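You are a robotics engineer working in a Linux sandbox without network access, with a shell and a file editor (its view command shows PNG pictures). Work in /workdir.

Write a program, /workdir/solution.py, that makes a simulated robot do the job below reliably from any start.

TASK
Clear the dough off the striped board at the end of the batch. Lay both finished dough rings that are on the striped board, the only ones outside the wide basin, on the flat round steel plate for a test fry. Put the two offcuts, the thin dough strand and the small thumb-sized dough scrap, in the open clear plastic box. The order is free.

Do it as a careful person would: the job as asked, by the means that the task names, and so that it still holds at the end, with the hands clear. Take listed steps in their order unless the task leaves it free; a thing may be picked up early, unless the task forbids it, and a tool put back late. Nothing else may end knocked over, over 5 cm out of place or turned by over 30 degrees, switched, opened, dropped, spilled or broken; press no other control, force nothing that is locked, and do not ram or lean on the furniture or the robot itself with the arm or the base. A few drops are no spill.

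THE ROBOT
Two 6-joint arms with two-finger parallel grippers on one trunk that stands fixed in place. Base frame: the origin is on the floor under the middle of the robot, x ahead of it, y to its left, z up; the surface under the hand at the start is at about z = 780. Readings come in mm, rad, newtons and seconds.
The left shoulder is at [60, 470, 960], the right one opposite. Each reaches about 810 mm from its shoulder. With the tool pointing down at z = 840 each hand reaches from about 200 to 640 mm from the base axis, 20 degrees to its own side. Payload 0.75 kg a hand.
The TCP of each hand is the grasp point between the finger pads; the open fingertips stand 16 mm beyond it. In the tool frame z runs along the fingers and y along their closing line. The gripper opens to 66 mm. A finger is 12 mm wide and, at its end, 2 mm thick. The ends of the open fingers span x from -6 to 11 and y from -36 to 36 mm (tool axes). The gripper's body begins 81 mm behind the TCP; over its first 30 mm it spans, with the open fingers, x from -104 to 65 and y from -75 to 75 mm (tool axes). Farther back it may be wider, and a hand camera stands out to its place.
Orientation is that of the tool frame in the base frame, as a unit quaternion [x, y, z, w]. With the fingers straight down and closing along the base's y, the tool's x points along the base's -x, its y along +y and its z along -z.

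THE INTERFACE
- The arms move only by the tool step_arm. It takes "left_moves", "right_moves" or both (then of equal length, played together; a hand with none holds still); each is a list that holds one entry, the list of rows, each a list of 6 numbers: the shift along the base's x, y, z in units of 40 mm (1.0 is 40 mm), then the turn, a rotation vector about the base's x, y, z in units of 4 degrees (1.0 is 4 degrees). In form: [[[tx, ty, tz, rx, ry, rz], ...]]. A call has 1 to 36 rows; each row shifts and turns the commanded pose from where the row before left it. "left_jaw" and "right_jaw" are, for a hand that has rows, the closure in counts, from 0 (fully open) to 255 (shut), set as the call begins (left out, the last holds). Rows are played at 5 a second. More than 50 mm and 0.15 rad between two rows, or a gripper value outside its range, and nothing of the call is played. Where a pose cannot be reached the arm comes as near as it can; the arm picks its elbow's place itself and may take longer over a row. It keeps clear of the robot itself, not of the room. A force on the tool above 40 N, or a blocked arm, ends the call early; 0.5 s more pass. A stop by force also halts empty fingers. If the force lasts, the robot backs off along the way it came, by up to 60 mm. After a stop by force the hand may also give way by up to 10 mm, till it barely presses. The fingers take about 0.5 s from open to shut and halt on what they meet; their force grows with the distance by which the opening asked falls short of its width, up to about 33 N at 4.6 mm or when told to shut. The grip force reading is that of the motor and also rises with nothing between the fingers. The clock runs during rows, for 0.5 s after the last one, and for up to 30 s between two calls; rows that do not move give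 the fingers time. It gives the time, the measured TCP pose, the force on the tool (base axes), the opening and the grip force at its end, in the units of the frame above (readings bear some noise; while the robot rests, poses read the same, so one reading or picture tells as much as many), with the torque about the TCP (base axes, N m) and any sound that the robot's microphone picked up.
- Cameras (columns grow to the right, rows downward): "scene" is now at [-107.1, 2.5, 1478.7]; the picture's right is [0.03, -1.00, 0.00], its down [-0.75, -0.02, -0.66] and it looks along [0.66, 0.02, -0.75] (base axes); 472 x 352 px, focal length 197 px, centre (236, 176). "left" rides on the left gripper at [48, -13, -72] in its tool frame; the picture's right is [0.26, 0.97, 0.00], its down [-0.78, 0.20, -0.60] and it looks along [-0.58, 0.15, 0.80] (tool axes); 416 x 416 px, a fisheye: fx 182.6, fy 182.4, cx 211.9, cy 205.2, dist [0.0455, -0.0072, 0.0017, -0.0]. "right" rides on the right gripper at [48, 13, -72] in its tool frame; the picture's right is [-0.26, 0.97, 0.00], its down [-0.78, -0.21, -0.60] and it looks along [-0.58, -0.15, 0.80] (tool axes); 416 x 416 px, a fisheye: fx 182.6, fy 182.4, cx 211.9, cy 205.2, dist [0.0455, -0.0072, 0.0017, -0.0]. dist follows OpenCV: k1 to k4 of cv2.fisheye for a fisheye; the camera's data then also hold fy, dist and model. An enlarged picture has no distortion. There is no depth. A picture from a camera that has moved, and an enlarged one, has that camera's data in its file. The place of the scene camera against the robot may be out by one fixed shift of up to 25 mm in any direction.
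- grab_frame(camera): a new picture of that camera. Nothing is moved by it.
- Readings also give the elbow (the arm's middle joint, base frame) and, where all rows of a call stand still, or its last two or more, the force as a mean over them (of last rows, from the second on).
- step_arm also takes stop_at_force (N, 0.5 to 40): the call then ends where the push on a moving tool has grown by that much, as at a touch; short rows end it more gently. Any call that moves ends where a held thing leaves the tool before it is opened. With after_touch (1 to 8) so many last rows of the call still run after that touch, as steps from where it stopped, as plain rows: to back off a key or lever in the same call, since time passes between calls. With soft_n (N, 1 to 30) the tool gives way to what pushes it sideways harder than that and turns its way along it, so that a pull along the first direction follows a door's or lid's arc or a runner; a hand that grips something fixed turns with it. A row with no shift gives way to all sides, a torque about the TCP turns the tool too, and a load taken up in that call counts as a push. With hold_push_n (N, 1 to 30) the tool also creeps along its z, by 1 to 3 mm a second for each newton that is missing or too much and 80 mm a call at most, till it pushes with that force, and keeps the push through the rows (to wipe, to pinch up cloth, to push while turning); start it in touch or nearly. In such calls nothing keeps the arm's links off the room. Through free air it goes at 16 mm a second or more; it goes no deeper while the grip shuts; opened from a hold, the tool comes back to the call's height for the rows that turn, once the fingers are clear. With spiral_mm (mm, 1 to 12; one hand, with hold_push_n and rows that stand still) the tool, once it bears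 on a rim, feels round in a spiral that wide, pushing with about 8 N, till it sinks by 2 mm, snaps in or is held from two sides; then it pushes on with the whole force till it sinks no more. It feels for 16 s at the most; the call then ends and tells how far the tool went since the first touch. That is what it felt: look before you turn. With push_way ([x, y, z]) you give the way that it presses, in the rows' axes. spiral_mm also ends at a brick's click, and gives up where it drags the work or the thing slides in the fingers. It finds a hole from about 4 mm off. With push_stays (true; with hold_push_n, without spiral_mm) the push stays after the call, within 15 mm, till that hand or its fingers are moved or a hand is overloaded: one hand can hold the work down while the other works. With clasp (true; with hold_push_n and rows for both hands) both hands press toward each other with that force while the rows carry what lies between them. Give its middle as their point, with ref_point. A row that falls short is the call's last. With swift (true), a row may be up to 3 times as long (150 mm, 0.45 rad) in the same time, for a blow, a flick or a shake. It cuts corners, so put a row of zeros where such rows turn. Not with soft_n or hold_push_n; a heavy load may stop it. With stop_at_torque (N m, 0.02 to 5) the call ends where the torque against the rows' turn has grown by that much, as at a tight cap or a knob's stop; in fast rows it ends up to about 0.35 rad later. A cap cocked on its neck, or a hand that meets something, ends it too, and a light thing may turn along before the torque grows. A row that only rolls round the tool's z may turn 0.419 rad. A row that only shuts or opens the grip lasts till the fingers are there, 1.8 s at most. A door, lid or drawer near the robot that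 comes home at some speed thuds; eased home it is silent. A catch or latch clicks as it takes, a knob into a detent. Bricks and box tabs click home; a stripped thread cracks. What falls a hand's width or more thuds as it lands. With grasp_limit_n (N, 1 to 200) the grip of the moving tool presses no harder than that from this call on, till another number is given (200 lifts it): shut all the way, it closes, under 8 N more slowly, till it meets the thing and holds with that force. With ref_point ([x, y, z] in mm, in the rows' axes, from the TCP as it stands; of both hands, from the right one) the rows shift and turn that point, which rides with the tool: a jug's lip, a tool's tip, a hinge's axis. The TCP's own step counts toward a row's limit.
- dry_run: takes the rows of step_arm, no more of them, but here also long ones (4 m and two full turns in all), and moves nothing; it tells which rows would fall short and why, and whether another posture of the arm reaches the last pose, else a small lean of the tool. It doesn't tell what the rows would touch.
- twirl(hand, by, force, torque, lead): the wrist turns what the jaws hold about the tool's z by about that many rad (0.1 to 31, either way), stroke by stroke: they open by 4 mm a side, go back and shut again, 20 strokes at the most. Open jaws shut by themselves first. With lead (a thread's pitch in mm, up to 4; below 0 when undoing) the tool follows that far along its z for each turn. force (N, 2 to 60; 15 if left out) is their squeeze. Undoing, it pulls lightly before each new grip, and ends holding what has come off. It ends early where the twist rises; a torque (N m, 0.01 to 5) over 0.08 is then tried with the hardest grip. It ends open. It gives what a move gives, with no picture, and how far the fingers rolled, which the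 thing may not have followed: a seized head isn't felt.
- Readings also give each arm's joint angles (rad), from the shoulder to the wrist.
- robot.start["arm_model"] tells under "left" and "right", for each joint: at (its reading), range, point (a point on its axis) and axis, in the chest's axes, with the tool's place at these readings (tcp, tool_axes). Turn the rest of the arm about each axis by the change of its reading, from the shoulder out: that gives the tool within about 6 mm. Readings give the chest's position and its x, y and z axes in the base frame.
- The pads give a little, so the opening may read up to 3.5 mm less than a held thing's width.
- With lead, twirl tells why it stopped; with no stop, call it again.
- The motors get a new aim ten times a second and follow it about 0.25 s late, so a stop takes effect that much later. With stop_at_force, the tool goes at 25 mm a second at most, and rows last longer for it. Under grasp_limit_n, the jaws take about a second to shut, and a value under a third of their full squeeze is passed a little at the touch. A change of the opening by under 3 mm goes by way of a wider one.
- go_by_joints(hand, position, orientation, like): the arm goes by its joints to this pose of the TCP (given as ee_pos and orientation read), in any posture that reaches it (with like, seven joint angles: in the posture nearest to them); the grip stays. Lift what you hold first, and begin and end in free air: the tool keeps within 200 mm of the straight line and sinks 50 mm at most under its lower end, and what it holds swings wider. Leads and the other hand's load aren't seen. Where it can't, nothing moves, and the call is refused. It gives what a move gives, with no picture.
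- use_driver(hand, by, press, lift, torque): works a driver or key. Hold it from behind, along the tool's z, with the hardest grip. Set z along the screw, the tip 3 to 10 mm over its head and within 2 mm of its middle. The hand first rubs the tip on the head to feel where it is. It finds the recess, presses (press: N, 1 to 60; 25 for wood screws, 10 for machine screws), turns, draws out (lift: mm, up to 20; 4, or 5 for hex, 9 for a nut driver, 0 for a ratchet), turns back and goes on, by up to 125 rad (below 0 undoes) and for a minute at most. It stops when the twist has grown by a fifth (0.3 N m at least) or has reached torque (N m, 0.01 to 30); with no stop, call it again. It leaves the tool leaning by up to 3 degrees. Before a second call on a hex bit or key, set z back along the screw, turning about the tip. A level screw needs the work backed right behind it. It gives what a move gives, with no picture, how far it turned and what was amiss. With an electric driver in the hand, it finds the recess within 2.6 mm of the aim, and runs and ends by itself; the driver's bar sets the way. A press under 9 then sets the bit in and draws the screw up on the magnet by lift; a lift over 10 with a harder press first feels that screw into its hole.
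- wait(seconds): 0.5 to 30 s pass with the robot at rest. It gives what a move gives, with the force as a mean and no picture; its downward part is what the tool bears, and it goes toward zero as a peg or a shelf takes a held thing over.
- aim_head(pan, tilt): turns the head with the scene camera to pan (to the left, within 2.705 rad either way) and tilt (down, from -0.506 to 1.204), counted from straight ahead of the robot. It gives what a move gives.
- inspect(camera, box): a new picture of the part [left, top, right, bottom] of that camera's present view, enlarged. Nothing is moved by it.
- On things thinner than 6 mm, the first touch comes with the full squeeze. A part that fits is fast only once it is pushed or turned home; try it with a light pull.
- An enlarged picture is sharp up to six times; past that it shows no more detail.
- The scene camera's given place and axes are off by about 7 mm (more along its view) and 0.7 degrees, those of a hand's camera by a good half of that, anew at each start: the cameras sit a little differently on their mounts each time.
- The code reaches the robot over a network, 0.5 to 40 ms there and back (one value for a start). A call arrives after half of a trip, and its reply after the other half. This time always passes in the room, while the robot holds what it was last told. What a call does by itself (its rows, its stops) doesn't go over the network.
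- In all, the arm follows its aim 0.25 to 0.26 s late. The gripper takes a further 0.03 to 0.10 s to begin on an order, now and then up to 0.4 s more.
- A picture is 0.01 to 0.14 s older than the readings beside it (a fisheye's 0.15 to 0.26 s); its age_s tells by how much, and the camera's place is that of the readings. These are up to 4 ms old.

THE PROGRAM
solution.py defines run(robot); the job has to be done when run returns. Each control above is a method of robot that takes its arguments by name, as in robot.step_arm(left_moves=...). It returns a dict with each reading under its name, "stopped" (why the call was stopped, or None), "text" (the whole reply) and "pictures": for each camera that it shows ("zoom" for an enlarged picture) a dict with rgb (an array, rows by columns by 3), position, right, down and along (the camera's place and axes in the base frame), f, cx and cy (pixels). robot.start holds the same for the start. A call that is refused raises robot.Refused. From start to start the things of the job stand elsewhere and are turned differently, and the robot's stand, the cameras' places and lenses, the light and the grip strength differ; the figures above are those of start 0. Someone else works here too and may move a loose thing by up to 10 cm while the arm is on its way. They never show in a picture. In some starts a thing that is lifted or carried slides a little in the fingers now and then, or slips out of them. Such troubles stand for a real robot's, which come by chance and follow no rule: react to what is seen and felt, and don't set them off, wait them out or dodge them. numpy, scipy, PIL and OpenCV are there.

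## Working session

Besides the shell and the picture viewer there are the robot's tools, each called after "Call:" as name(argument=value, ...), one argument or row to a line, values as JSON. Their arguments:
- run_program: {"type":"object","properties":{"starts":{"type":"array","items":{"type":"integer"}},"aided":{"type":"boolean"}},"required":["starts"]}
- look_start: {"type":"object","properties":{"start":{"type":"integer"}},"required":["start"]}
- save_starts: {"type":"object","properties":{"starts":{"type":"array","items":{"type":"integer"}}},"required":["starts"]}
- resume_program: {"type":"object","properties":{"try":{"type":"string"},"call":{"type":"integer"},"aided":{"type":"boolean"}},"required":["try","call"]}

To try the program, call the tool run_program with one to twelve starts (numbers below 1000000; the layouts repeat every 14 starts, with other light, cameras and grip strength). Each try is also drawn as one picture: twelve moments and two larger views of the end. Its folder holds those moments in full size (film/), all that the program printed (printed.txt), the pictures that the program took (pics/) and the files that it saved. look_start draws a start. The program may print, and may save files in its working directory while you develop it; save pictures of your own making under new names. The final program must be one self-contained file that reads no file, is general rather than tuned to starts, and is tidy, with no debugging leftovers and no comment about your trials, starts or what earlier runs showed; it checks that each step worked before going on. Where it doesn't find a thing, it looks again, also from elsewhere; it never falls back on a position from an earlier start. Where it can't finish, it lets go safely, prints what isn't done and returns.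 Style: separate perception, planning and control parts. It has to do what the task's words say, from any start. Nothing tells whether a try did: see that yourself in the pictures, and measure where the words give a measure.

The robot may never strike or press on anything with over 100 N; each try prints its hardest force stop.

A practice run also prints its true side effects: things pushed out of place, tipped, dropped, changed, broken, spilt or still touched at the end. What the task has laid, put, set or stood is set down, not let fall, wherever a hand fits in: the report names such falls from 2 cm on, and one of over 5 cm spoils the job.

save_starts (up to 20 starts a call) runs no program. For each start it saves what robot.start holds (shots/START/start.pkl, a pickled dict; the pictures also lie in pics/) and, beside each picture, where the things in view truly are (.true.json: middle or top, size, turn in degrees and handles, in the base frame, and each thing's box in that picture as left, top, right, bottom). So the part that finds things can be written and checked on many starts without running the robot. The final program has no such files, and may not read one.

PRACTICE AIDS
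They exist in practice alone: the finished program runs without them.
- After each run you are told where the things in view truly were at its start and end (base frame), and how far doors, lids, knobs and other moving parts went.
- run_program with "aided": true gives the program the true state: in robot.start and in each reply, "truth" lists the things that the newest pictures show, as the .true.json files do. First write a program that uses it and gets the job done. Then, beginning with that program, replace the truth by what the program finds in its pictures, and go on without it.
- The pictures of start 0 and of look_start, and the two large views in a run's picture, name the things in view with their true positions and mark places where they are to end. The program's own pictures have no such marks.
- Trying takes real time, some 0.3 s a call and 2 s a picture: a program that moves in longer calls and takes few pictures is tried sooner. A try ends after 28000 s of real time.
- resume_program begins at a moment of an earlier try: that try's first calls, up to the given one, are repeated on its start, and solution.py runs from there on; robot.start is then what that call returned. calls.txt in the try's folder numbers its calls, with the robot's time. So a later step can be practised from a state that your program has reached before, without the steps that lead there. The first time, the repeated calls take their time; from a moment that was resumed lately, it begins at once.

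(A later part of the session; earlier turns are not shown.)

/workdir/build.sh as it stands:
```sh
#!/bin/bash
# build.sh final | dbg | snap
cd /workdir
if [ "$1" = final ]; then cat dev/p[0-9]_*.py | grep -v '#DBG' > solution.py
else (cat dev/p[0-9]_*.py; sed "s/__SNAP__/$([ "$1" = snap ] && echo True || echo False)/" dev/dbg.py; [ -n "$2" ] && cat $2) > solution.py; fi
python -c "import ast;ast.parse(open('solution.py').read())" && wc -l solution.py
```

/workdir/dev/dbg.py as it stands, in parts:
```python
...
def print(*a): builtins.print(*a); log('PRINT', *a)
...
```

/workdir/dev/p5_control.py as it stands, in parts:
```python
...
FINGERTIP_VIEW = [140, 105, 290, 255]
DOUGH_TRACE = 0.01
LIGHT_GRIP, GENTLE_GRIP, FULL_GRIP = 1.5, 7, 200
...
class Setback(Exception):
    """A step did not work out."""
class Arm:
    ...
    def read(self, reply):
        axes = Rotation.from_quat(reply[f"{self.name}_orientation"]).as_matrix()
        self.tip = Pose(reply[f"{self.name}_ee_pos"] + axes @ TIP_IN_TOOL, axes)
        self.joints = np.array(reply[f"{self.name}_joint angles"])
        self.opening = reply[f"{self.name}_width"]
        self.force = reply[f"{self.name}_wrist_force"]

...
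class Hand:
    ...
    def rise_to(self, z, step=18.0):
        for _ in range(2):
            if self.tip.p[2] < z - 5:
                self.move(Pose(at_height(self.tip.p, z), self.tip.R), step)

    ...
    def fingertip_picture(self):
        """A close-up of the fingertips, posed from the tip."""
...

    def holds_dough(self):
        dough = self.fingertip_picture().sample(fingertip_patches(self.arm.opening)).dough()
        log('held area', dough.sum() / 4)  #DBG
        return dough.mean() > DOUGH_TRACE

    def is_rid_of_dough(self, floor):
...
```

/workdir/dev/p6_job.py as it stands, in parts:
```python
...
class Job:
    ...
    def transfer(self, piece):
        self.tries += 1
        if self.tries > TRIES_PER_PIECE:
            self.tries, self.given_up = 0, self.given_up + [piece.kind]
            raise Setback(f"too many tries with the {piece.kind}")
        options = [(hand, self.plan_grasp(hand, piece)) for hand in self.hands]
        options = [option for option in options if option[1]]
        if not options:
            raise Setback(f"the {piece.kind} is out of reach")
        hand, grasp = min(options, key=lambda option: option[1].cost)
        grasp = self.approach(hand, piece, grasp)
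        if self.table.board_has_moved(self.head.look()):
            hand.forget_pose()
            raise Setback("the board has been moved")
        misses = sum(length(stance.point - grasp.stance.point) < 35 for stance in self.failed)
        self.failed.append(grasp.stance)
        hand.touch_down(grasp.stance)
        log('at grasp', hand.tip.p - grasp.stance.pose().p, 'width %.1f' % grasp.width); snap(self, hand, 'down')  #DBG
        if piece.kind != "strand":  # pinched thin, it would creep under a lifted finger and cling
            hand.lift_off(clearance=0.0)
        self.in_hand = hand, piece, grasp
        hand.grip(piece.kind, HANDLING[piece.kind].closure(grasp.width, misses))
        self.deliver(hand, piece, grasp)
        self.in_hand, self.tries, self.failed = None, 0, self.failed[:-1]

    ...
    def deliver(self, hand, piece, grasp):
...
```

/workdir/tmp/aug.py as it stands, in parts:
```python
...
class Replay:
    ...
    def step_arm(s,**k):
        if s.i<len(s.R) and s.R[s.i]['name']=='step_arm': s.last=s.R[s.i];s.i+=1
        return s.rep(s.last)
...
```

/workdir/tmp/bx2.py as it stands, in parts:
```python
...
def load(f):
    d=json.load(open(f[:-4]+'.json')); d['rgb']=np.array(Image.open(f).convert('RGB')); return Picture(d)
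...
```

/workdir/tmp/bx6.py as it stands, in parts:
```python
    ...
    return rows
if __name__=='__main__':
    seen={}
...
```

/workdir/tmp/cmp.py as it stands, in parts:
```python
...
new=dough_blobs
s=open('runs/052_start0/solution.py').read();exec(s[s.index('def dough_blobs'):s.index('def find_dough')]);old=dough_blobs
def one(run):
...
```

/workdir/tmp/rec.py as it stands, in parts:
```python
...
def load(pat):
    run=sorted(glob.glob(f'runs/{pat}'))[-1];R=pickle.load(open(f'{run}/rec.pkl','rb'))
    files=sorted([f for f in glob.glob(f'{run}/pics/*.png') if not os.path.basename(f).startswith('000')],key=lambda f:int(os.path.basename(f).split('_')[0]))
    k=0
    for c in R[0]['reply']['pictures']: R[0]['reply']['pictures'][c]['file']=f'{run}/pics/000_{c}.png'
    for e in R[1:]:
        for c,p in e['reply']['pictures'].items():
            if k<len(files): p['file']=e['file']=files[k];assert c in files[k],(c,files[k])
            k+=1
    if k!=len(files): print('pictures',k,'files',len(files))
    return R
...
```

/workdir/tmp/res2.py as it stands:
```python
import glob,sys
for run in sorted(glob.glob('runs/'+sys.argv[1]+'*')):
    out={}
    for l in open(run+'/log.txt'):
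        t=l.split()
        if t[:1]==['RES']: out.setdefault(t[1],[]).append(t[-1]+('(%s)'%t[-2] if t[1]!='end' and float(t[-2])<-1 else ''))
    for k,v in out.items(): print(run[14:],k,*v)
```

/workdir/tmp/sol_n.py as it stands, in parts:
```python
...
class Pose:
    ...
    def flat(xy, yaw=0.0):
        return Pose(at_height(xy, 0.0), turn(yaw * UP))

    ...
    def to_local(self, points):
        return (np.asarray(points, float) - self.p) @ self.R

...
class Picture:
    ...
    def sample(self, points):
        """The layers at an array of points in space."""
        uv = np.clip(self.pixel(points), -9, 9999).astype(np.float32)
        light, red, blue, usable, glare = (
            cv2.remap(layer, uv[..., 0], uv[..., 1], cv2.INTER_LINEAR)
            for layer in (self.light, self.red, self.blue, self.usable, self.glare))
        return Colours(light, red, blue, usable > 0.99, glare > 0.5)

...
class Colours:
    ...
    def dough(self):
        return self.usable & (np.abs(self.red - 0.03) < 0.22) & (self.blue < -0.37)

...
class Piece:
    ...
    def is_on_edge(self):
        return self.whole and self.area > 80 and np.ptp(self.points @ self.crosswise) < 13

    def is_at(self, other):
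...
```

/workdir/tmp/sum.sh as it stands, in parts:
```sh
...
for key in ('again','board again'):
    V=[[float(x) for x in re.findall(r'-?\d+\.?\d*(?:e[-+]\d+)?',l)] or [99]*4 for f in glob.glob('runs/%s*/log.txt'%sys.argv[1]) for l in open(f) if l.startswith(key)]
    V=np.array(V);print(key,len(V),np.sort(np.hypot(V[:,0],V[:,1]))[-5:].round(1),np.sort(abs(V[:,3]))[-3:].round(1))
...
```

Call:
run_program(
  starts=[3000,3004,3006,3002],
  aided=true,
)

```text
start 3000: the program ran to its end; ended at 248 s after 189 calls; force stops 0; side effects: none; picture: runs/076_start3000/film.png
truly, at the start (base frame, mm): steel plate top [350.0, 220.0, 784.0], turned -90.0 degrees; dough ring middle [430.0, 60.0, 798.0]; dough strand middle [491.0, -90.0, 798.0]; food box middle [264.0, -160.0, 810.0], turned 109.0 degrees; dough scrap middle [448.0, -171.0, 804.0]; striped board middle [490.0, -57.0, 788.0], turned -90.0 degrees; steel plate middle [350.0, 220.0, 792.0], turned -90.0 degrees; dough lump middle [730.0, -162.0, 812.0]
truly, at the end (base frame, mm): dough ring middle [515.0, 56.0, 798.0]; steel plate top [350.0, 220.0, 784.0], turned -90.0 degrees; dough ring middle [456.0, 80.0, 799.0]; dough strand middle [494.0, -94.0, 798.0]; food box middle [264.0, -160.0, 810.0], turned 109.0 degrees; dough scrap middle [450.0, -173.0, 804.0]; hanging ring middle [494.0, 101.0, 785.0], turned to -0.4 degrees (shut -1.0, open 100.0); striped board middle [494.0, -61.0, 788.0], turned -91.0 degrees; steel plate middle [350.0, 220.0, 792.0], turned -90.0 degrees; lid middle [350.0, -520.0, 798.0], turned -90.0 degrees; dough lump middle [730.0, -162.0, 812.0]; small steel dish middle [724.0, 350.0, 869.0], turned -90.0 degrees; small steel tin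 lid middle [723.0, 355.0, 846.0], turned -90.0 degrees; small steel tin middle [723.0, 355.0, 815.0], turned -90.0 degrees; white pail middle [550.0, 470.0, 916.0], turned -90.0 degrees; steel mixing bowl middle [735.0, -202.0, 821.0], turned -90.0 degrees
truly, parts that move: pail handle turns from 0 (shut) to 200 (open) degrees: -0 at the start, -0 to -0 on the way, -0 at the end; hanging ring turns from -1 (shut) to 100 (open) degrees: -0.4 at the start, -0.4 to -0.4 on the way, -0.4 at the end

start 3004: the program crashed; ended at 311 s after 232 calls; force stops 0; side effects: board is still touched; picture: runs/076_start3004/film.png
truly, at the start (base frame, mm): dough ring middle [510.0, 60.0, 798.0]; steel plate top [350.0, 220.0, 784.0], turned -90.0 degrees; dough ring middle [430.0, 60.0, 798.0]; dough strand middle [491.0, -90.0, 798.0]; food box middle [264.0, -142.0, 810.0], turned -86.0 degrees; dough scrap middle [448.0, -171.0, 804.0]; steel plate middle [350.0, 220.0, 792.0], turned -90.0 degrees; pail lid middle [550.0, 470.0, 1048.0], turned -90.0 degrees; white pail middle [550.0, 470.0, 916.0], turned -90.0 degrees; striped board middle [490.0, -57.0, 788.0], turned -90.0 degrees; pail handle middle [486.0, 552.0, 982.0], turned to -0.0 degrees (shut 0.0, open 200.0); small steel dish middle [724.0, 350.0, 869.0], turned -90.0 degrees; small steel tin lid middle [723.0, 355.0, 846.0], turned -90.0 degrees
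truly, at the end (base frame, mm): dough ring middle [536.0, 49.0, 798.0]; steel plate top [350.0, 220.0, 784.0], turned -90.0 degrees; dough ring middle [448.0, 81.0, 798.0]; dough strand middle [504.0, -101.0, 798.0]; food box middle [264.0, -142.0, 810.0], turned -86.0 degrees; dough scrap middle [456.0, -180.0, 804.0]; hanging ring middle [513.0, 92.0, 785.0], turned to -0.3 degrees (shut -1.0, open 100.0); striped board middle [507.0, -69.0, 788.0], turned -93.0 degrees; steel plate middle [350.0, 220.0, 792.0], turned -90.0 degrees; dough lump middle [730.0, -162.0, 812.0]; lid middle [350.0, -520.0, 798.0], turned -90.0 degrees; small steel tin middle [723.0, 355.0, 815.0], turned -90.0 degrees; small steel dish middle [724.0, 350.0, 869.0], turned -90.0 degrees; small steel tin lid middle [723.0, 355.0, 846.0], turned -90.0 degrees; steel mixing bowl middle [735.0, -202.0, 821.0], turned -90.0 degrees; white pail middle [550.0, 470.0, 916.0], turned -90.0 degrees
truly, parts that move: pail handle turns from 0 (shut) to 200 (open) degrees: -0 at the start, -0 to -0 on the way, -0 at the end; hanging ring turns from -1 (shut) to 100 (open) degrees: -0.4 at the start, -0.5 to -0.3 on the way, -0.3 at the end
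Traceback (most recent call last):
  File "solution.py", line 1605, in run
    try: real_run(Recorder(robot))
         ~~~~~~~~^^^^^^^^^^^^^^^^^
  File "solution.py", line 1625, in trial
    hand.touch_down(st); hand.lift_off(0.0)
    ~~~~~~~~~~~~~~~^^^^
  File "solution.py", line 1164, in touch_down
    raise Setback("the fingers met something above the surface")
<run_path>.Setback: the fingers met something above the surface

start 3006: the program ran to its end; ended at 166 s after 131 calls; force stops 0; side effects: none; picture: runs/076_start3006/film.png
truly, at the start (base frame, mm): dough ring middle [510.0, 60.0, 798.0]; steel plate top [350.0, 220.0, 784.0], turned -90.0 degrees; dough ring middle [430.0, 60.0, 798.0]; dough strand middle [491.0, -90.0, 798.0]; food box middle [285.0, -7.0, 810.0], turned 178.0 degrees; dough scrap middle [448.0, -171.0, 804.0]; pail lid middle [551.0, 469.0, 1048.0], turned -90.0 degrees; pail handle middle [486.0, 552.0, 982.0], turned to -0.0 degrees (shut 0.0, open 200.0); white pail middle [551.0, 469.0, 916.0], turned -90.0 degrees; striped board middle [490.0, -57.0, 788.0], turned -90.0 degrees; steel plate middle [350.0, 220.0, 792.0], turned -90.0 degrees; small steel dish middle [724.0, 350.0, 869.0], turned -90.0 degrees; small steel tin lid middle [723.0, 354.0, 846.0], turned -90.0 degrees; bottle cap middle [290.0, 750.0, 1028.0], turned -90.0 degrees
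truly, at the end (base frame, mm): dough ring middle [518.0, 54.0, 798.0]; steel plate top [350.0, 220.0, 784.0], turned -90.0 degrees; dough ring middle [441.0, 67.0, 798.0]; dough strand middle [496.0, -95.0, 798.0]; food box middle [285.0, -7.0, 810.0], turned 178.0 degrees; dough scrap middle [450.0, -175.0, 804.0]; hanging ring middle [497.0, 100.0, 785.0], turned to -0.4 degrees (shut -1.0, open 100.0); striped board middle [496.0, -62.0, 788.0], turned -91.0 degrees; steel plate middle [350.0, 220.0, 792.0], turned -90.0 degrees; lid middle [350.0, -520.0, 798.0], turned -90.0 degrees; dough lump middle [730.0, -162.0, 812.0]; small steel dish middle [724.0, 350.0, 869.0], turned -90.0 degrees; small steel tin lid middle [723.0, 354.0, 846.0], turned -90.0 degrees; steel mixing bowl middle [735.0, -202.0, 821.0], turned -90.0 degrees; white pail middle [551.0, 469.0, 916.0], turned -90.0 degrees; small steel tin middle [723.0, 354.0, 815.0], turned -90.0 degrees
truly, parts that move: pail handle turns from 0 (shut) to 200 (open) degrees: -0 at the start, -0 to -0 on the way, -0 at the end; hanging ring turns from -1 (shut) to 100 (open) degrees: -0.4 at the start, -0.4 to -0.4 on the way, -0.4 at the end

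start 3002: the program ran to its end; ended at 271 s after 217 calls; force stops 0; side effects: ring is still touched; picture: runs/076_start3002/film.png
truly, at the start (base frame, mm): dough ring middle [510.0, 60.0, 798.0]; steel plate top [350.0, 220.0, 784.0], turned -90.0 degrees; dough ring middle [430.0, 60.0, 798.0]; dough strand middle [491.0, -90.0, 798.0]; food box middle [264.0, -194.0, 810.0], turned -84.0 degrees; dough scrap middle [448.0, -171.0, 804.0]; steel plate middle [350.0, 220.0, 792.0], turned -90.0 degrees; striped board middle [490.0, -57.0, 788.0], turned -90.0 degrees; pail lid middle [550.0, 470.0, 1048.0], turned -90.0 degrees; white pail middle [550.0, 470.0, 916.0], turned -90.0 degrees; pail handle middle [486.0, 552.0, 982.0], turned to -0.0 degrees (shut 0.0, open 200.0)
truly, at the end (base frame, mm): dough ring middle [505.0, 51.0, 798.0]; steel plate top [350.0, 220.0, 784.0], turned -90.0 degrees; dough ring middle [451.0, 104.0, 904.0]; dough strand middle [490.0, -96.0, 798.0]; food box middle [264.0, -194.0, 810.0], turned -84.0 degrees; dough scrap middle [450.0, -179.0, 804.0]; hanging ring middle [480.0, 96.0, 785.0], turned to -0.4 degrees (shut -1.0, open 100.0); striped board middle [488.0, -65.0, 788.0], turned -88.0 degrees; steel plate middle [350.0, 220.0, 792.0], turned -90.0 degrees; lid middle [350.0, -520.0, 798.0], turned -90.0 degrees; small steel dish middle [724.0, 350.0, 869.0], turned -90.0 degrees; dough lump middle [730.0, -162.0, 812.0]; small steel tin lid middle [723.0, 355.0, 846.0], turned -90.0 degrees; small steel tin middle [723.0, 355.0, 815.0], turned -90.0 degrees; white pail middle [550.0, 470.0, 916.0], turned -90.0 degrees; steel mixing bowl middle [735.0, -202.0, 821.0], turned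 -90.0 degrees
truly, parts that move: pail handle turns from 0 (shut) to 200 (open) degrees: -0 at the start, -0 to -0 on the way, -0 at the end; hanging ring turns from -1 (shut) to 100 (open) degrees: -0.4 at the start, -0.4 to -0.4 on the way, -0.4 at the end
```

```bash
cd /workdir && python tmp/res2.py 076
```

```text
3000 B -2.7 0.1 1.7 -4.7(-7.7)
3000 D 0.2 2.7 1.6 -1.2
3000 S -5.3 0.5 0.9
3000 end 17.10916423241845
3002 B 1.2 0.3 0.6 -0.3 -6.4(-1.8)
3002 D 1.3 1.5 1.8 -2.0
3002 S 1.4 0.8 1.9(-1.1) -0.5(-1.8)
3002 end 25.669133791538798
3004 B 1.5 0.6 1.1 2.0 0.9(-2.0)
3004 D 1.8 1.5 2.4 1.2(-1.8) 0.7
3004 S 0.3 -0.3 1.5 0.4
3006 B 2.0 0.3 -0.7
3006 D -3.8 2.2
3006 S 2.1 -3.4
3006 end 16.963126131782623
```

```bash
cd /workdir && ls -ld --time-style=+%H:%M runs/06[4-9]* runs/07* | awk '{print $6,substr($7,6,3)}' | uniq -f1 | tr '\n' ';'; cat > solution.py <<'E'
import numpy as np, time
def run(robot):
    S=[0.]*6; rng=np.random.default_rng(1)
    def M(x=0,y=0,z=0,r=(0,0,0)): return [[x/40,y/40,z/40]+[a/4 for a in r]]
    def go(rows,w=None):
        time.sleep(rng.uniform(0,.1))
        k={} if w is None else {'left_jaw':int(round(255*(1-w/66)))}
        return robot.step_arm(left_moves=[rows],**k)
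    def batch(t):
        W=[]
        for _ in range(3):
            go([S],28)
            for w in (24,20,16): r=go([S],w); W.append(round(r['left_width']-w,1))
        print(t,r['left_ee_pos'][2],r['left_wrist_force'][2],*W)
    z0=robot.start['left_ee_pos'][2]
    go([S],36); go(M(z=10)*3); go(M(x=5,y=-15)*3); batch('air')
    while go(M(z=-3))['left_ee_pos'][2]>z0+1.5: pass
    a=np.array([np.cos(-.65),np.sin(-.65),0])
    batch('near'); go(M(z=-2)); batch('touch'); go(M(z=-3)); batch('press')
    go(M(r=-2*a)); batch('roll-2')
    for k in range(4): go(M(r=a)); batch('roll%+d'%(k-1))
E
```

```text
11:45 064;11:50 065;11:55 066;11:59 067;12:25 068;12:39 069;12:42 070;12:43 071;13:19 072;13:38 073;13:55 074;14:07 075;14:19 076;
```

Call:
resume_program(
  try="063_start3000",
  call=84,
)

```text
start 3000: the program ran to its end; ended at 212 s after 127 calls; force stops 0; side effects: board is still touched; picture: runs/077_start3000/film.png
truly, at the start (base frame, mm): steel plate top [350.0, 220.0, 784.0], turned -90.0 degrees; dough ring middle [430.0, 60.0, 798.0]; dough strand middle [491.0, -90.0, 798.0]; food box middle [264.0, -160.0, 810.0], turned 109.0 degrees; dough scrap middle [448.0, -171.0, 804.0]; striped board middle [490.0, -57.0, 788.0], turned -90.0 degrees; steel plate middle [350.0, 220.0, 792.0], turned -90.0 degrees; dough lump middle [730.0, -162.0, 812.0]
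truly, at the end (base frame, mm): dough ring middle [331.0, 228.0, 786.0]; steel plate top [350.0, 221.0, 784.0], turned -90.0 degrees; dough ring middle [433.0, 58.0, 798.0]; dough strand middle [492.0, -91.0, 798.0]; food box middle [264.0, -160.0, 810.0], turned 109.0 degrees; dough scrap middle [448.0, -172.0, 804.0]; striped board middle [491.0, -57.0, 788.0], turned -90.0 degrees; steel plate middle [350.0, 221.0, 792.0], turned -90.0 degrees; dough lump middle [730.0, -162.0, 812.0]; steel mixing bowl middle [735.0, -202.0, 821.0], turned -90.0 degrees; lid middle [350.0, -520.0, 798.0], turned -90.0 degrees; small steel tin middle [723.0, 355.0, 815.0], turned -90.0 degrees; small steel dish middle [724.0, 350.0, 869.0], turned -90.0 degrees; small steel tin lid middle [723.0, 355.0, 846.0], turned -90.0 degrees
truly, parts that move: pail handle turns from 0 (shut) to 200 (open) degrees: -0 at the start, -0 to -0 on the way, -0 at the end
air 831.9 0.8 0.4 0.4 0.3 0.4 0.4 0.3 0.4 0.4 0.3
near 815.0 5.4 0.1 0.0 -0.1 -0.3 -0.4 -0.5 0.4 -0.4 -0.5
touch 815.2 1.2 0.4 0.4 0.3 0.4 0.4 0.3 0.4 0.4 0.3
press 815.5 0.6 0.4 0.4 0.6 0.4 0.4 0.3 0.4 0.0 0.3
roll-2 815.6 5.8 0.1 0.0 0.3 0.1 0.0 -0.1 -0.3 0.0 -0.1
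roll-1 815.4 2.8 0.1 0.0 -0.1 0.1 0.0 0.3 0.4 0.7 -0.5
roll+0 815.0 8.9 0.4 -0.4 0.6 0.4 -0.4 0.3 0.4 0.4 0.3
roll+1 815.4 3.5 0.1 0.0 0.3 0.1 0.4 0.3 0.1 0.4 0.3
roll+2 815.1 5.1 0.1 0.4 0.3 0.1 0.0 -0.1 -0.3 -0.8 0.3
```

```bash
cd /workdir && python - <<'E'
import pickle,numpy as np,glob,collections
D=np.array(pickle.load(open(glob.glob('runs/072*/D.pkl')[0],'rb')))
q=D[D[:,1]==2]
for h in (0,1): print(collections.Counter(zip(q[:,7+h].tolist(),q[:,9+h].tolist())).most_common())
q=D[D[:,1]==200]
for h in (0,1): print(collections.Counter(zip(q[:,7+h].tolist(),q[:,9+h].tolist())).most_common())
E
cat > solution.py <<'E'
import numpy as np, time
def run(robot):
    S=[0.]*6; rng=np.random.default_rng(1)
    def M(x=0,y=0,z=0,r=(0,0,0)): return [[x/40,y/40,z/40]+[a/4 for a in r]]
    def go(rows,w=None,**k):
        time.sleep(rng.uniform(0,.1))
        if w: k['left_jaw']=int(round(255*(1-w/66)))
        return robot.step_arm(left_moves=[rows],**k)
    def batch(t):
        for lim in (1,2,4):
            W=[]
            for d in (5,5.5,6,6.5,7):
                go([S],19+d,grasp_limit_n=200); r=go([S],19,grasp_limit_n=lim)
                W.append('/'.join('%.1f'%(x['left_width']-19) for x in (r,robot.wait(seconds=.5),robot.wait(seconds=1))))
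            print(t,lim,r['left_ee_pos'][2],r['left_wrist_force'][2],*W)
    z0=robot.start['left_ee_pos'][2]
    go([S],36); go(M(z=10)*3); go(M(x=5,y=-15)*3); batch('air')
    while go(M(z=-3))['left_ee_pos'][2]>z0+1.5: pass
    batch('near')
E
```

```text
[((20.9, 20.9), 53), ((20.6, 20.6), 34), ((20.4, 20.4), 6), ((19.7, 19.7), 6), ((19.2, 19.2), 2), ((19.9, 19.9), 2), ((18.5, 20.4), 1), ((18.5, 19.4), 1), ((21.1, 18.5), 1), ((20.9, 20.4), 1), ((18.5, 19.9), 1), ((24.0, 19.9), 1), ((21.4, 20.6), 1)]
[((20.9, 20.9), 81), ((20.6, 20.6), 19), ((19.7, 19.7), 4), ((20.9, 22.1), 1), ((23.8, 20.6), 1), ((19.2, 19.2), 1), ((20.2, 20.2), 1), ((22.8, 19.7), 1), ((19.9, 19.9), 1)]
[((19.7, 19.7), 173), ((20.4, 20.4), 20), ((19.4, 19.4), 20), ((19.9, 19.9), 7)]
[((19.7, 19.7), 220)]
```

Call:
resume_program(
  try="063_start3000",
  call=84,
)

```text
start 3000: the program ran to its end; ended at 238 s after 131 calls; force stops 0; side effects: none; picture: runs/078_start3000/film.png
truly, at the start (base frame, mm): steel plate top [350.0, 220.0, 784.0], turned -90.0 degrees; dough ring middle [430.0, 60.0, 798.0]; dough strand middle [491.0, -90.0, 798.0]; food box middle [264.0, -160.0, 810.0], turned 109.0 degrees; dough scrap middle [448.0, -171.0, 804.0]; striped board middle [490.0, -57.0, 788.0], turned -90.0 degrees; steel plate middle [350.0, 220.0, 792.0], turned -90.0 degrees; dough lump middle [730.0, -162.0, 812.0]
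truly, at the end (base frame, mm): dough ring middle [331.0, 228.0, 786.0]; steel plate top [350.0, 221.0, 784.0], turned -90.0 degrees; dough ring middle [430.0, 60.0, 798.0]; dough strand middle [491.0, -90.0, 798.0]; food box middle [264.0, -160.0, 810.0], turned 109.0 degrees; dough scrap middle [448.0, -171.0, 804.0]; striped board middle [490.0, -57.0, 788.0], turned -90.0 degrees; steel plate middle [350.0, 221.0, 792.0], turned -90.0 degrees; dough lump middle [730.0, -162.0, 812.0]; steel mixing bowl middle [735.0, -202.0, 821.0], turned -90.0 degrees; lid middle [350.0, -520.0, 798.0], turned -90.0 degrees; small steel tin middle [723.0, 355.0, 815.0], turned -90.0 degrees; small steel dish middle [724.0, 350.0, 869.0], turned -90.0 degrees; small steel tin lid middle [723.0, 355.0, 846.0], turned -90.0 degrees
air 1 834.3 0.7 -2.0/0.2/0.2 -2.0/0.2/0.2 -0.9/-0.9/-0.9 -0.9/-0.9/-0.9 0.2/0.2/0.2
air 2 833.5 -1.2 -2.0/0.2/0.2 0.2/0.2/0.2 -0.9/-0.9/-0.9 0.2/0.2/0.2 0.2/0.2/0.2
air 4 837.7 -1.9 1.4/1.0/-0.1 -1.2/-0.1/-0.1 -0.1/-0.5/-0.5 -0.1/-0.1/-0.1 -0.1/-0.1/-0.1
near 1 816.5 1.1 -2.4/-0.1/-0.1 -1.2/-0.1/-0.1 -0.1/-0.1/-0.1 -0.1/-0.1/-0.1 -0.1/-0.1/-0.1
near 2 816.2 -0.7 0.6/0.6/0.6 0.6/0.6/0.6 -0.5/-0.5/-0.5 -0.5/-0.5/-0.5 1.0/1.0/1.0
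near 4 818.3 1.4 0.6/0.6/0.6 -0.1/-0.1/-0.1 1.7/-0.5/-0.5 1.0/1.0/1.0 -0.1/-0.1/-0.1
```

```bash
cd /workdir && cat tmp/rec.py; cat > tmp/rp.py <<'E'
import sys,glob,pickle,os,numpy as np
sys.path.insert(0,'tmp')
from PIL import Image
from multiprocessing import Pool
def one(run):
    R=pickle.load(open(run+'/rec.pkl','rb'))
    F=sorted(glob.glob(run+'/pics/*.png'),key=lambda f:int(f.split('/')[-1].split('_')[0]))
    first={f.split('_')[-1][:-4]:f for f in F[:3]}; rest=iter(F[3:])
    def rep(i):
        q=dict(R[i]['reply']); q['pictures']={k:dict(v,rgb=np.array(Image.open(first[k] if i==0 else next(rest)).convert('RGB'))) for k,v in q['pictures'].items()}; return q
    class Rb:
        class Refused(Exception): pass
        i=0; start=rep(0)
        def __getattr__(s,n):
            def call(**kw):
                s.i+=1; assert R[s.i]['name']==n; return rep(s.i)
            return call
    G={'__name__':'__main__'}; exec(open(run+'/solution.py').read(),G); G['cv2'].setNumThreads(1); out=[]
    def log(*a):
        if a[0]=='=====':
            if a[1]!='ring': raise StopIteration
            out.append('|')
    G['log']=log; G['print']=lambda *a:None
    def holds(self):
        d=self.fingertip_picture().sample(G['fingertip_patches'](self.arm.opening)).dough()
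        out.append('%d+%d'%tuple(h.sum()/4 for h in np.split(d,2))); return d.mean()>G['DOUGH_TRACE']
    G['Hand'].holds_dough=holds
    try: G['real_run'](Rb())
    except (StopIteration,AssertionError,RuntimeError) as e: out.append(type(e).__name__[:1])
    return run[5:].replace('start','')+' '+' '.join(out)
if __name__=='__main__':
    with Pool(2) as P:
        for x in P.imap(one,sorted(sum((glob.glob('runs/%s*'%a) for a in sys.argv[1:]),[]))): print(x)
E
time OMP_NUM_THREADS=1 python tmp/rp.py 062 068 074; grep -h "back plate" runs/0[5-7]*/log.txt | grep -o "([0-9]*, 1, [0-9]*)" | tr -d '(,)' | awk '$3<16{printf "%s/%s ",$3,$1}'
```

```text
import pickle,glob,cv2,os
def load(pat):
    run=sorted(glob.glob(f'runs/{pat}'))[-1];R=pickle.load(open(f'{run}/rec.pkl','rb'))
    files=sorted([f for f in glob.glob(f'{run}/pics/*.png') if not os.path.basename(f).startswith('000')],key=lambda f:int(os.path.basename(f).split('_')[0]))
    k=0
    for c in R[0]['reply']['pictures']: R[0]['reply']['pictures'][c]['file']=f'{run}/pics/000_{c}.png'
    for e in R[1:]:
        for c,p in e['reply']['pictures'].items():
            if k<len(files): p['file']=e['file']=files[k];assert c in files[k],(c,files[k])
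            k+=1
    if k!=len(files): print('pictures',k,'files',len(files))
    return R
def data(e):
    p=dict(list(e['reply']['pictures'].values())[0]);p['rgb']=cv2.imread(p['file'])[...,::-1].copy();return p
062_2001 | 57+53 48+47 | | 87+68 76+63 S
062_2007 | 63+60 54+47 | 83+79 74+74 S
062_2008 | 81+80 74+58 | 84+84 71+63 S
062_2009 | 74+67 70+54 | 83+94 74+82 S
062_2010 | 77+78 71+55 | 89+83 79+72 S
062_2011 | 83+70 69+61 | 77+90 70+77 S
062_2013 | 48+49 37+40 | 60+63 51+59 S
062_2015 | 59+56 52+52 | 77+68 64+56 S
062_2016 | 64+64 65+59 | 81+68 73+63 S
062_2018 | 38+37 36+37 | 75+73 67+62 S
068_1007 | 53+50 50+29 49+30 54+50 57+52 40+31 | 66+62 57+57 S
068_1008 | 0+0 | 0+0 | 91+78 89+73 95+73 91+81 90+80 77+69 | 0+0 | 0+0 | 0+0 | 0+0 | 103+82 109+78 S
068_3006 | 83+75 65+59 61+57 70+60 71+62 63+54 | 83+88 75+76 S
074_1008 | 0+0 | 13+0 0+0 0+0 | 0+57 0+55 | | | | | | | |
074_2001 | 0+0 | 69+43 62+35 | 0+0 | 81+62 72+56
074_2013 | 0+0 | 0+0 | 61+64 24+32 | 0+0 | 47+67 40+56
074_2018 | 0+0 | 41+42 39+39 | 0+0 | 0+0 | 70+74 59+63
074_3004 | 0+0 | 60+79 55+72 | 0+46 0+0 0+0 | 79+105 72+87
7/158 14/202 11/232 14/201 13/253 14/195 13/254 14/198 9/149 9/202 9/195 10/200 12/229 12/235 12/245 12/224 14/217 12/210 13/192 12/223 13/185 13/303 12/245 12/232 13/329 11/204 12/212 11/221 11/181 12/221 11/220 
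real	2m43.091s
user	5m0.026s
sys	0m12.544s
```

```bash
cd /workdir && python - <<'E'
def sub(f,a,b):
    s=open(f).read(); assert s.count(a)==1,(f,a,s.count(a)); open(f,'w').write(s.replace(a,b))
P3,P4,P5,P6='dev/p3_dough.py','dev/p4_plan.py','dev/p5_control.py','dev/p6_job.py'
sub(P5,'''    def holds_dough(self):
''','''    def holds_dough(self, firmly=False):
        """Whether dough shows at the fingers' ends; for a firm hold, at each of the two."""
''')
sub(P5,'''        return dough.mean() > DOUGH_TRACE
''','''        return all(part.mean() > DOUGH_TRACE for part in np.split(dough, 2 if firmly else 1))
''')
sub(P6,'''        self.deliver(hand, piece, grasp)
''','''        hand.rise_to(piece.floor + 33, step=10.0)
        if not hand.holds_dough(firmly=True):
            raise Setback(f"the {piece.kind} was not picked up")
        self.deliver(hand, piece, grasp)
''')
sub(P3,'''        return self.whole and self.area > 80 and np.ptp(self.points @ self.crosswise) < 13
''','''        return self.whole and 80 < self.area < 175 and np.ptp(self.points @ self.crosswise) < 13
''')
E
./build.sh final; cp solution.py tmp/sol_n.py
python - <<'E'
s=open('tmp/rp.py').read()
s=s.replace("    G['Hand'].holds_dough=holds\n","""    real=G['Job'].approach
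    def approach(self,hand,piece,grasp):
        def c(yaw):
            x,y,_=G['Pose'].flat(piece.centre,yaw).to_local(piece.points).T; return abs(np.corrcoef(x,y)[0,1])
        if piece.kind=='ring': out.append('max%.2f at%.2f w%.0f'%(max(map(c,np.arange(0,1.6,.1))),c(grasp.stance.yaw),grasp.width))
        return real(self,hand,piece,grasp)
    G['Job'].approach=approach
""")
open('tmp/rp2.py','w').write(s)
E
time OMP_NUM_THREADS=1 python tmp/rp2.py 062_start201 074
```

```text
1540 solution.py
062_2010 max0.11 at0.11 w23 | max0.11 at0.03 w23 | S
062_2011 max0.08 at0.08 w23 | max0.14 at0.13 w23 | S
062_2013 max0.04 at0.02 w23 | max0.16 at0.16 w25 | S
062_2015 max0.08 at0.04 w23 | max0.15 at0.13 w24 | S
062_2016 max0.09 at0.08 w23 | max0.12 at0.11 w23 | S
062_2018 max0.08 at0.05 w22 | max0.15 at0.14 w23 | S
074_1008 max0.05 at0.00 w23 | max0.37 at0.17 w18 | max0.12 at0.11 w23 | max0.37 at0.10 w22 | max0.36 at0.11 w22 | max0.41 at0.11 w22 | max0.33 at0.10 w21 | max0.35 at0.19 w22 | max0.43 at0.05 w15 | max0.40 at0.09 w23 | max0.42 at0.29 w22 |
074_2001 max0.14 at0.13 w22 | max0.48 at0.09 w16 | max0.16 at0.11 w24 | max0.31 at0.16 w20 |
074_2013 max0.04 at0.02 w23 | max0.54 at0.07 w28 | max0.51 at0.00 w17 | max0.16 at0.15 w25 | max0.48 at0.21 w22 |
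074_2018 max0.08 at0.05 w22 | max0.43 at0.08 w16 | max0.16 at0.15 w22 | max0.36 at0.22 w25 | max0.60 at0.10 w25 |
074_3004 max0.04 at0.01 w23 | max0.49 at0.09 w28 | max0.18 at0.15 w23 | max0.41 at0.18 w27 |
real	1m42.003s
user	3m3.857s
sys	0m7.339s
```

```bash
cd /workdir && cp solution.py /tmp/sol_prev.py && ./build.sh final && cmp solution.py /tmp/sol_prev.py && wc -l solution.py && awk 'length>108' solution.py | head; grep -n -i -E 'log\(|snap\(|DBG|truth|open\(' solution.py | head; python -m pyflakes solution.py 2>&1 | head
```

```text
1540 solution.py
1540 solution.py
163:    r, g, b = np.moveaxis(np.log(rgb), -1, 0)
187:        excess = np.median((light + blue)[cloth | glare]) - own_blue - np.log(261)
python3.13: No module named pyflakes
```

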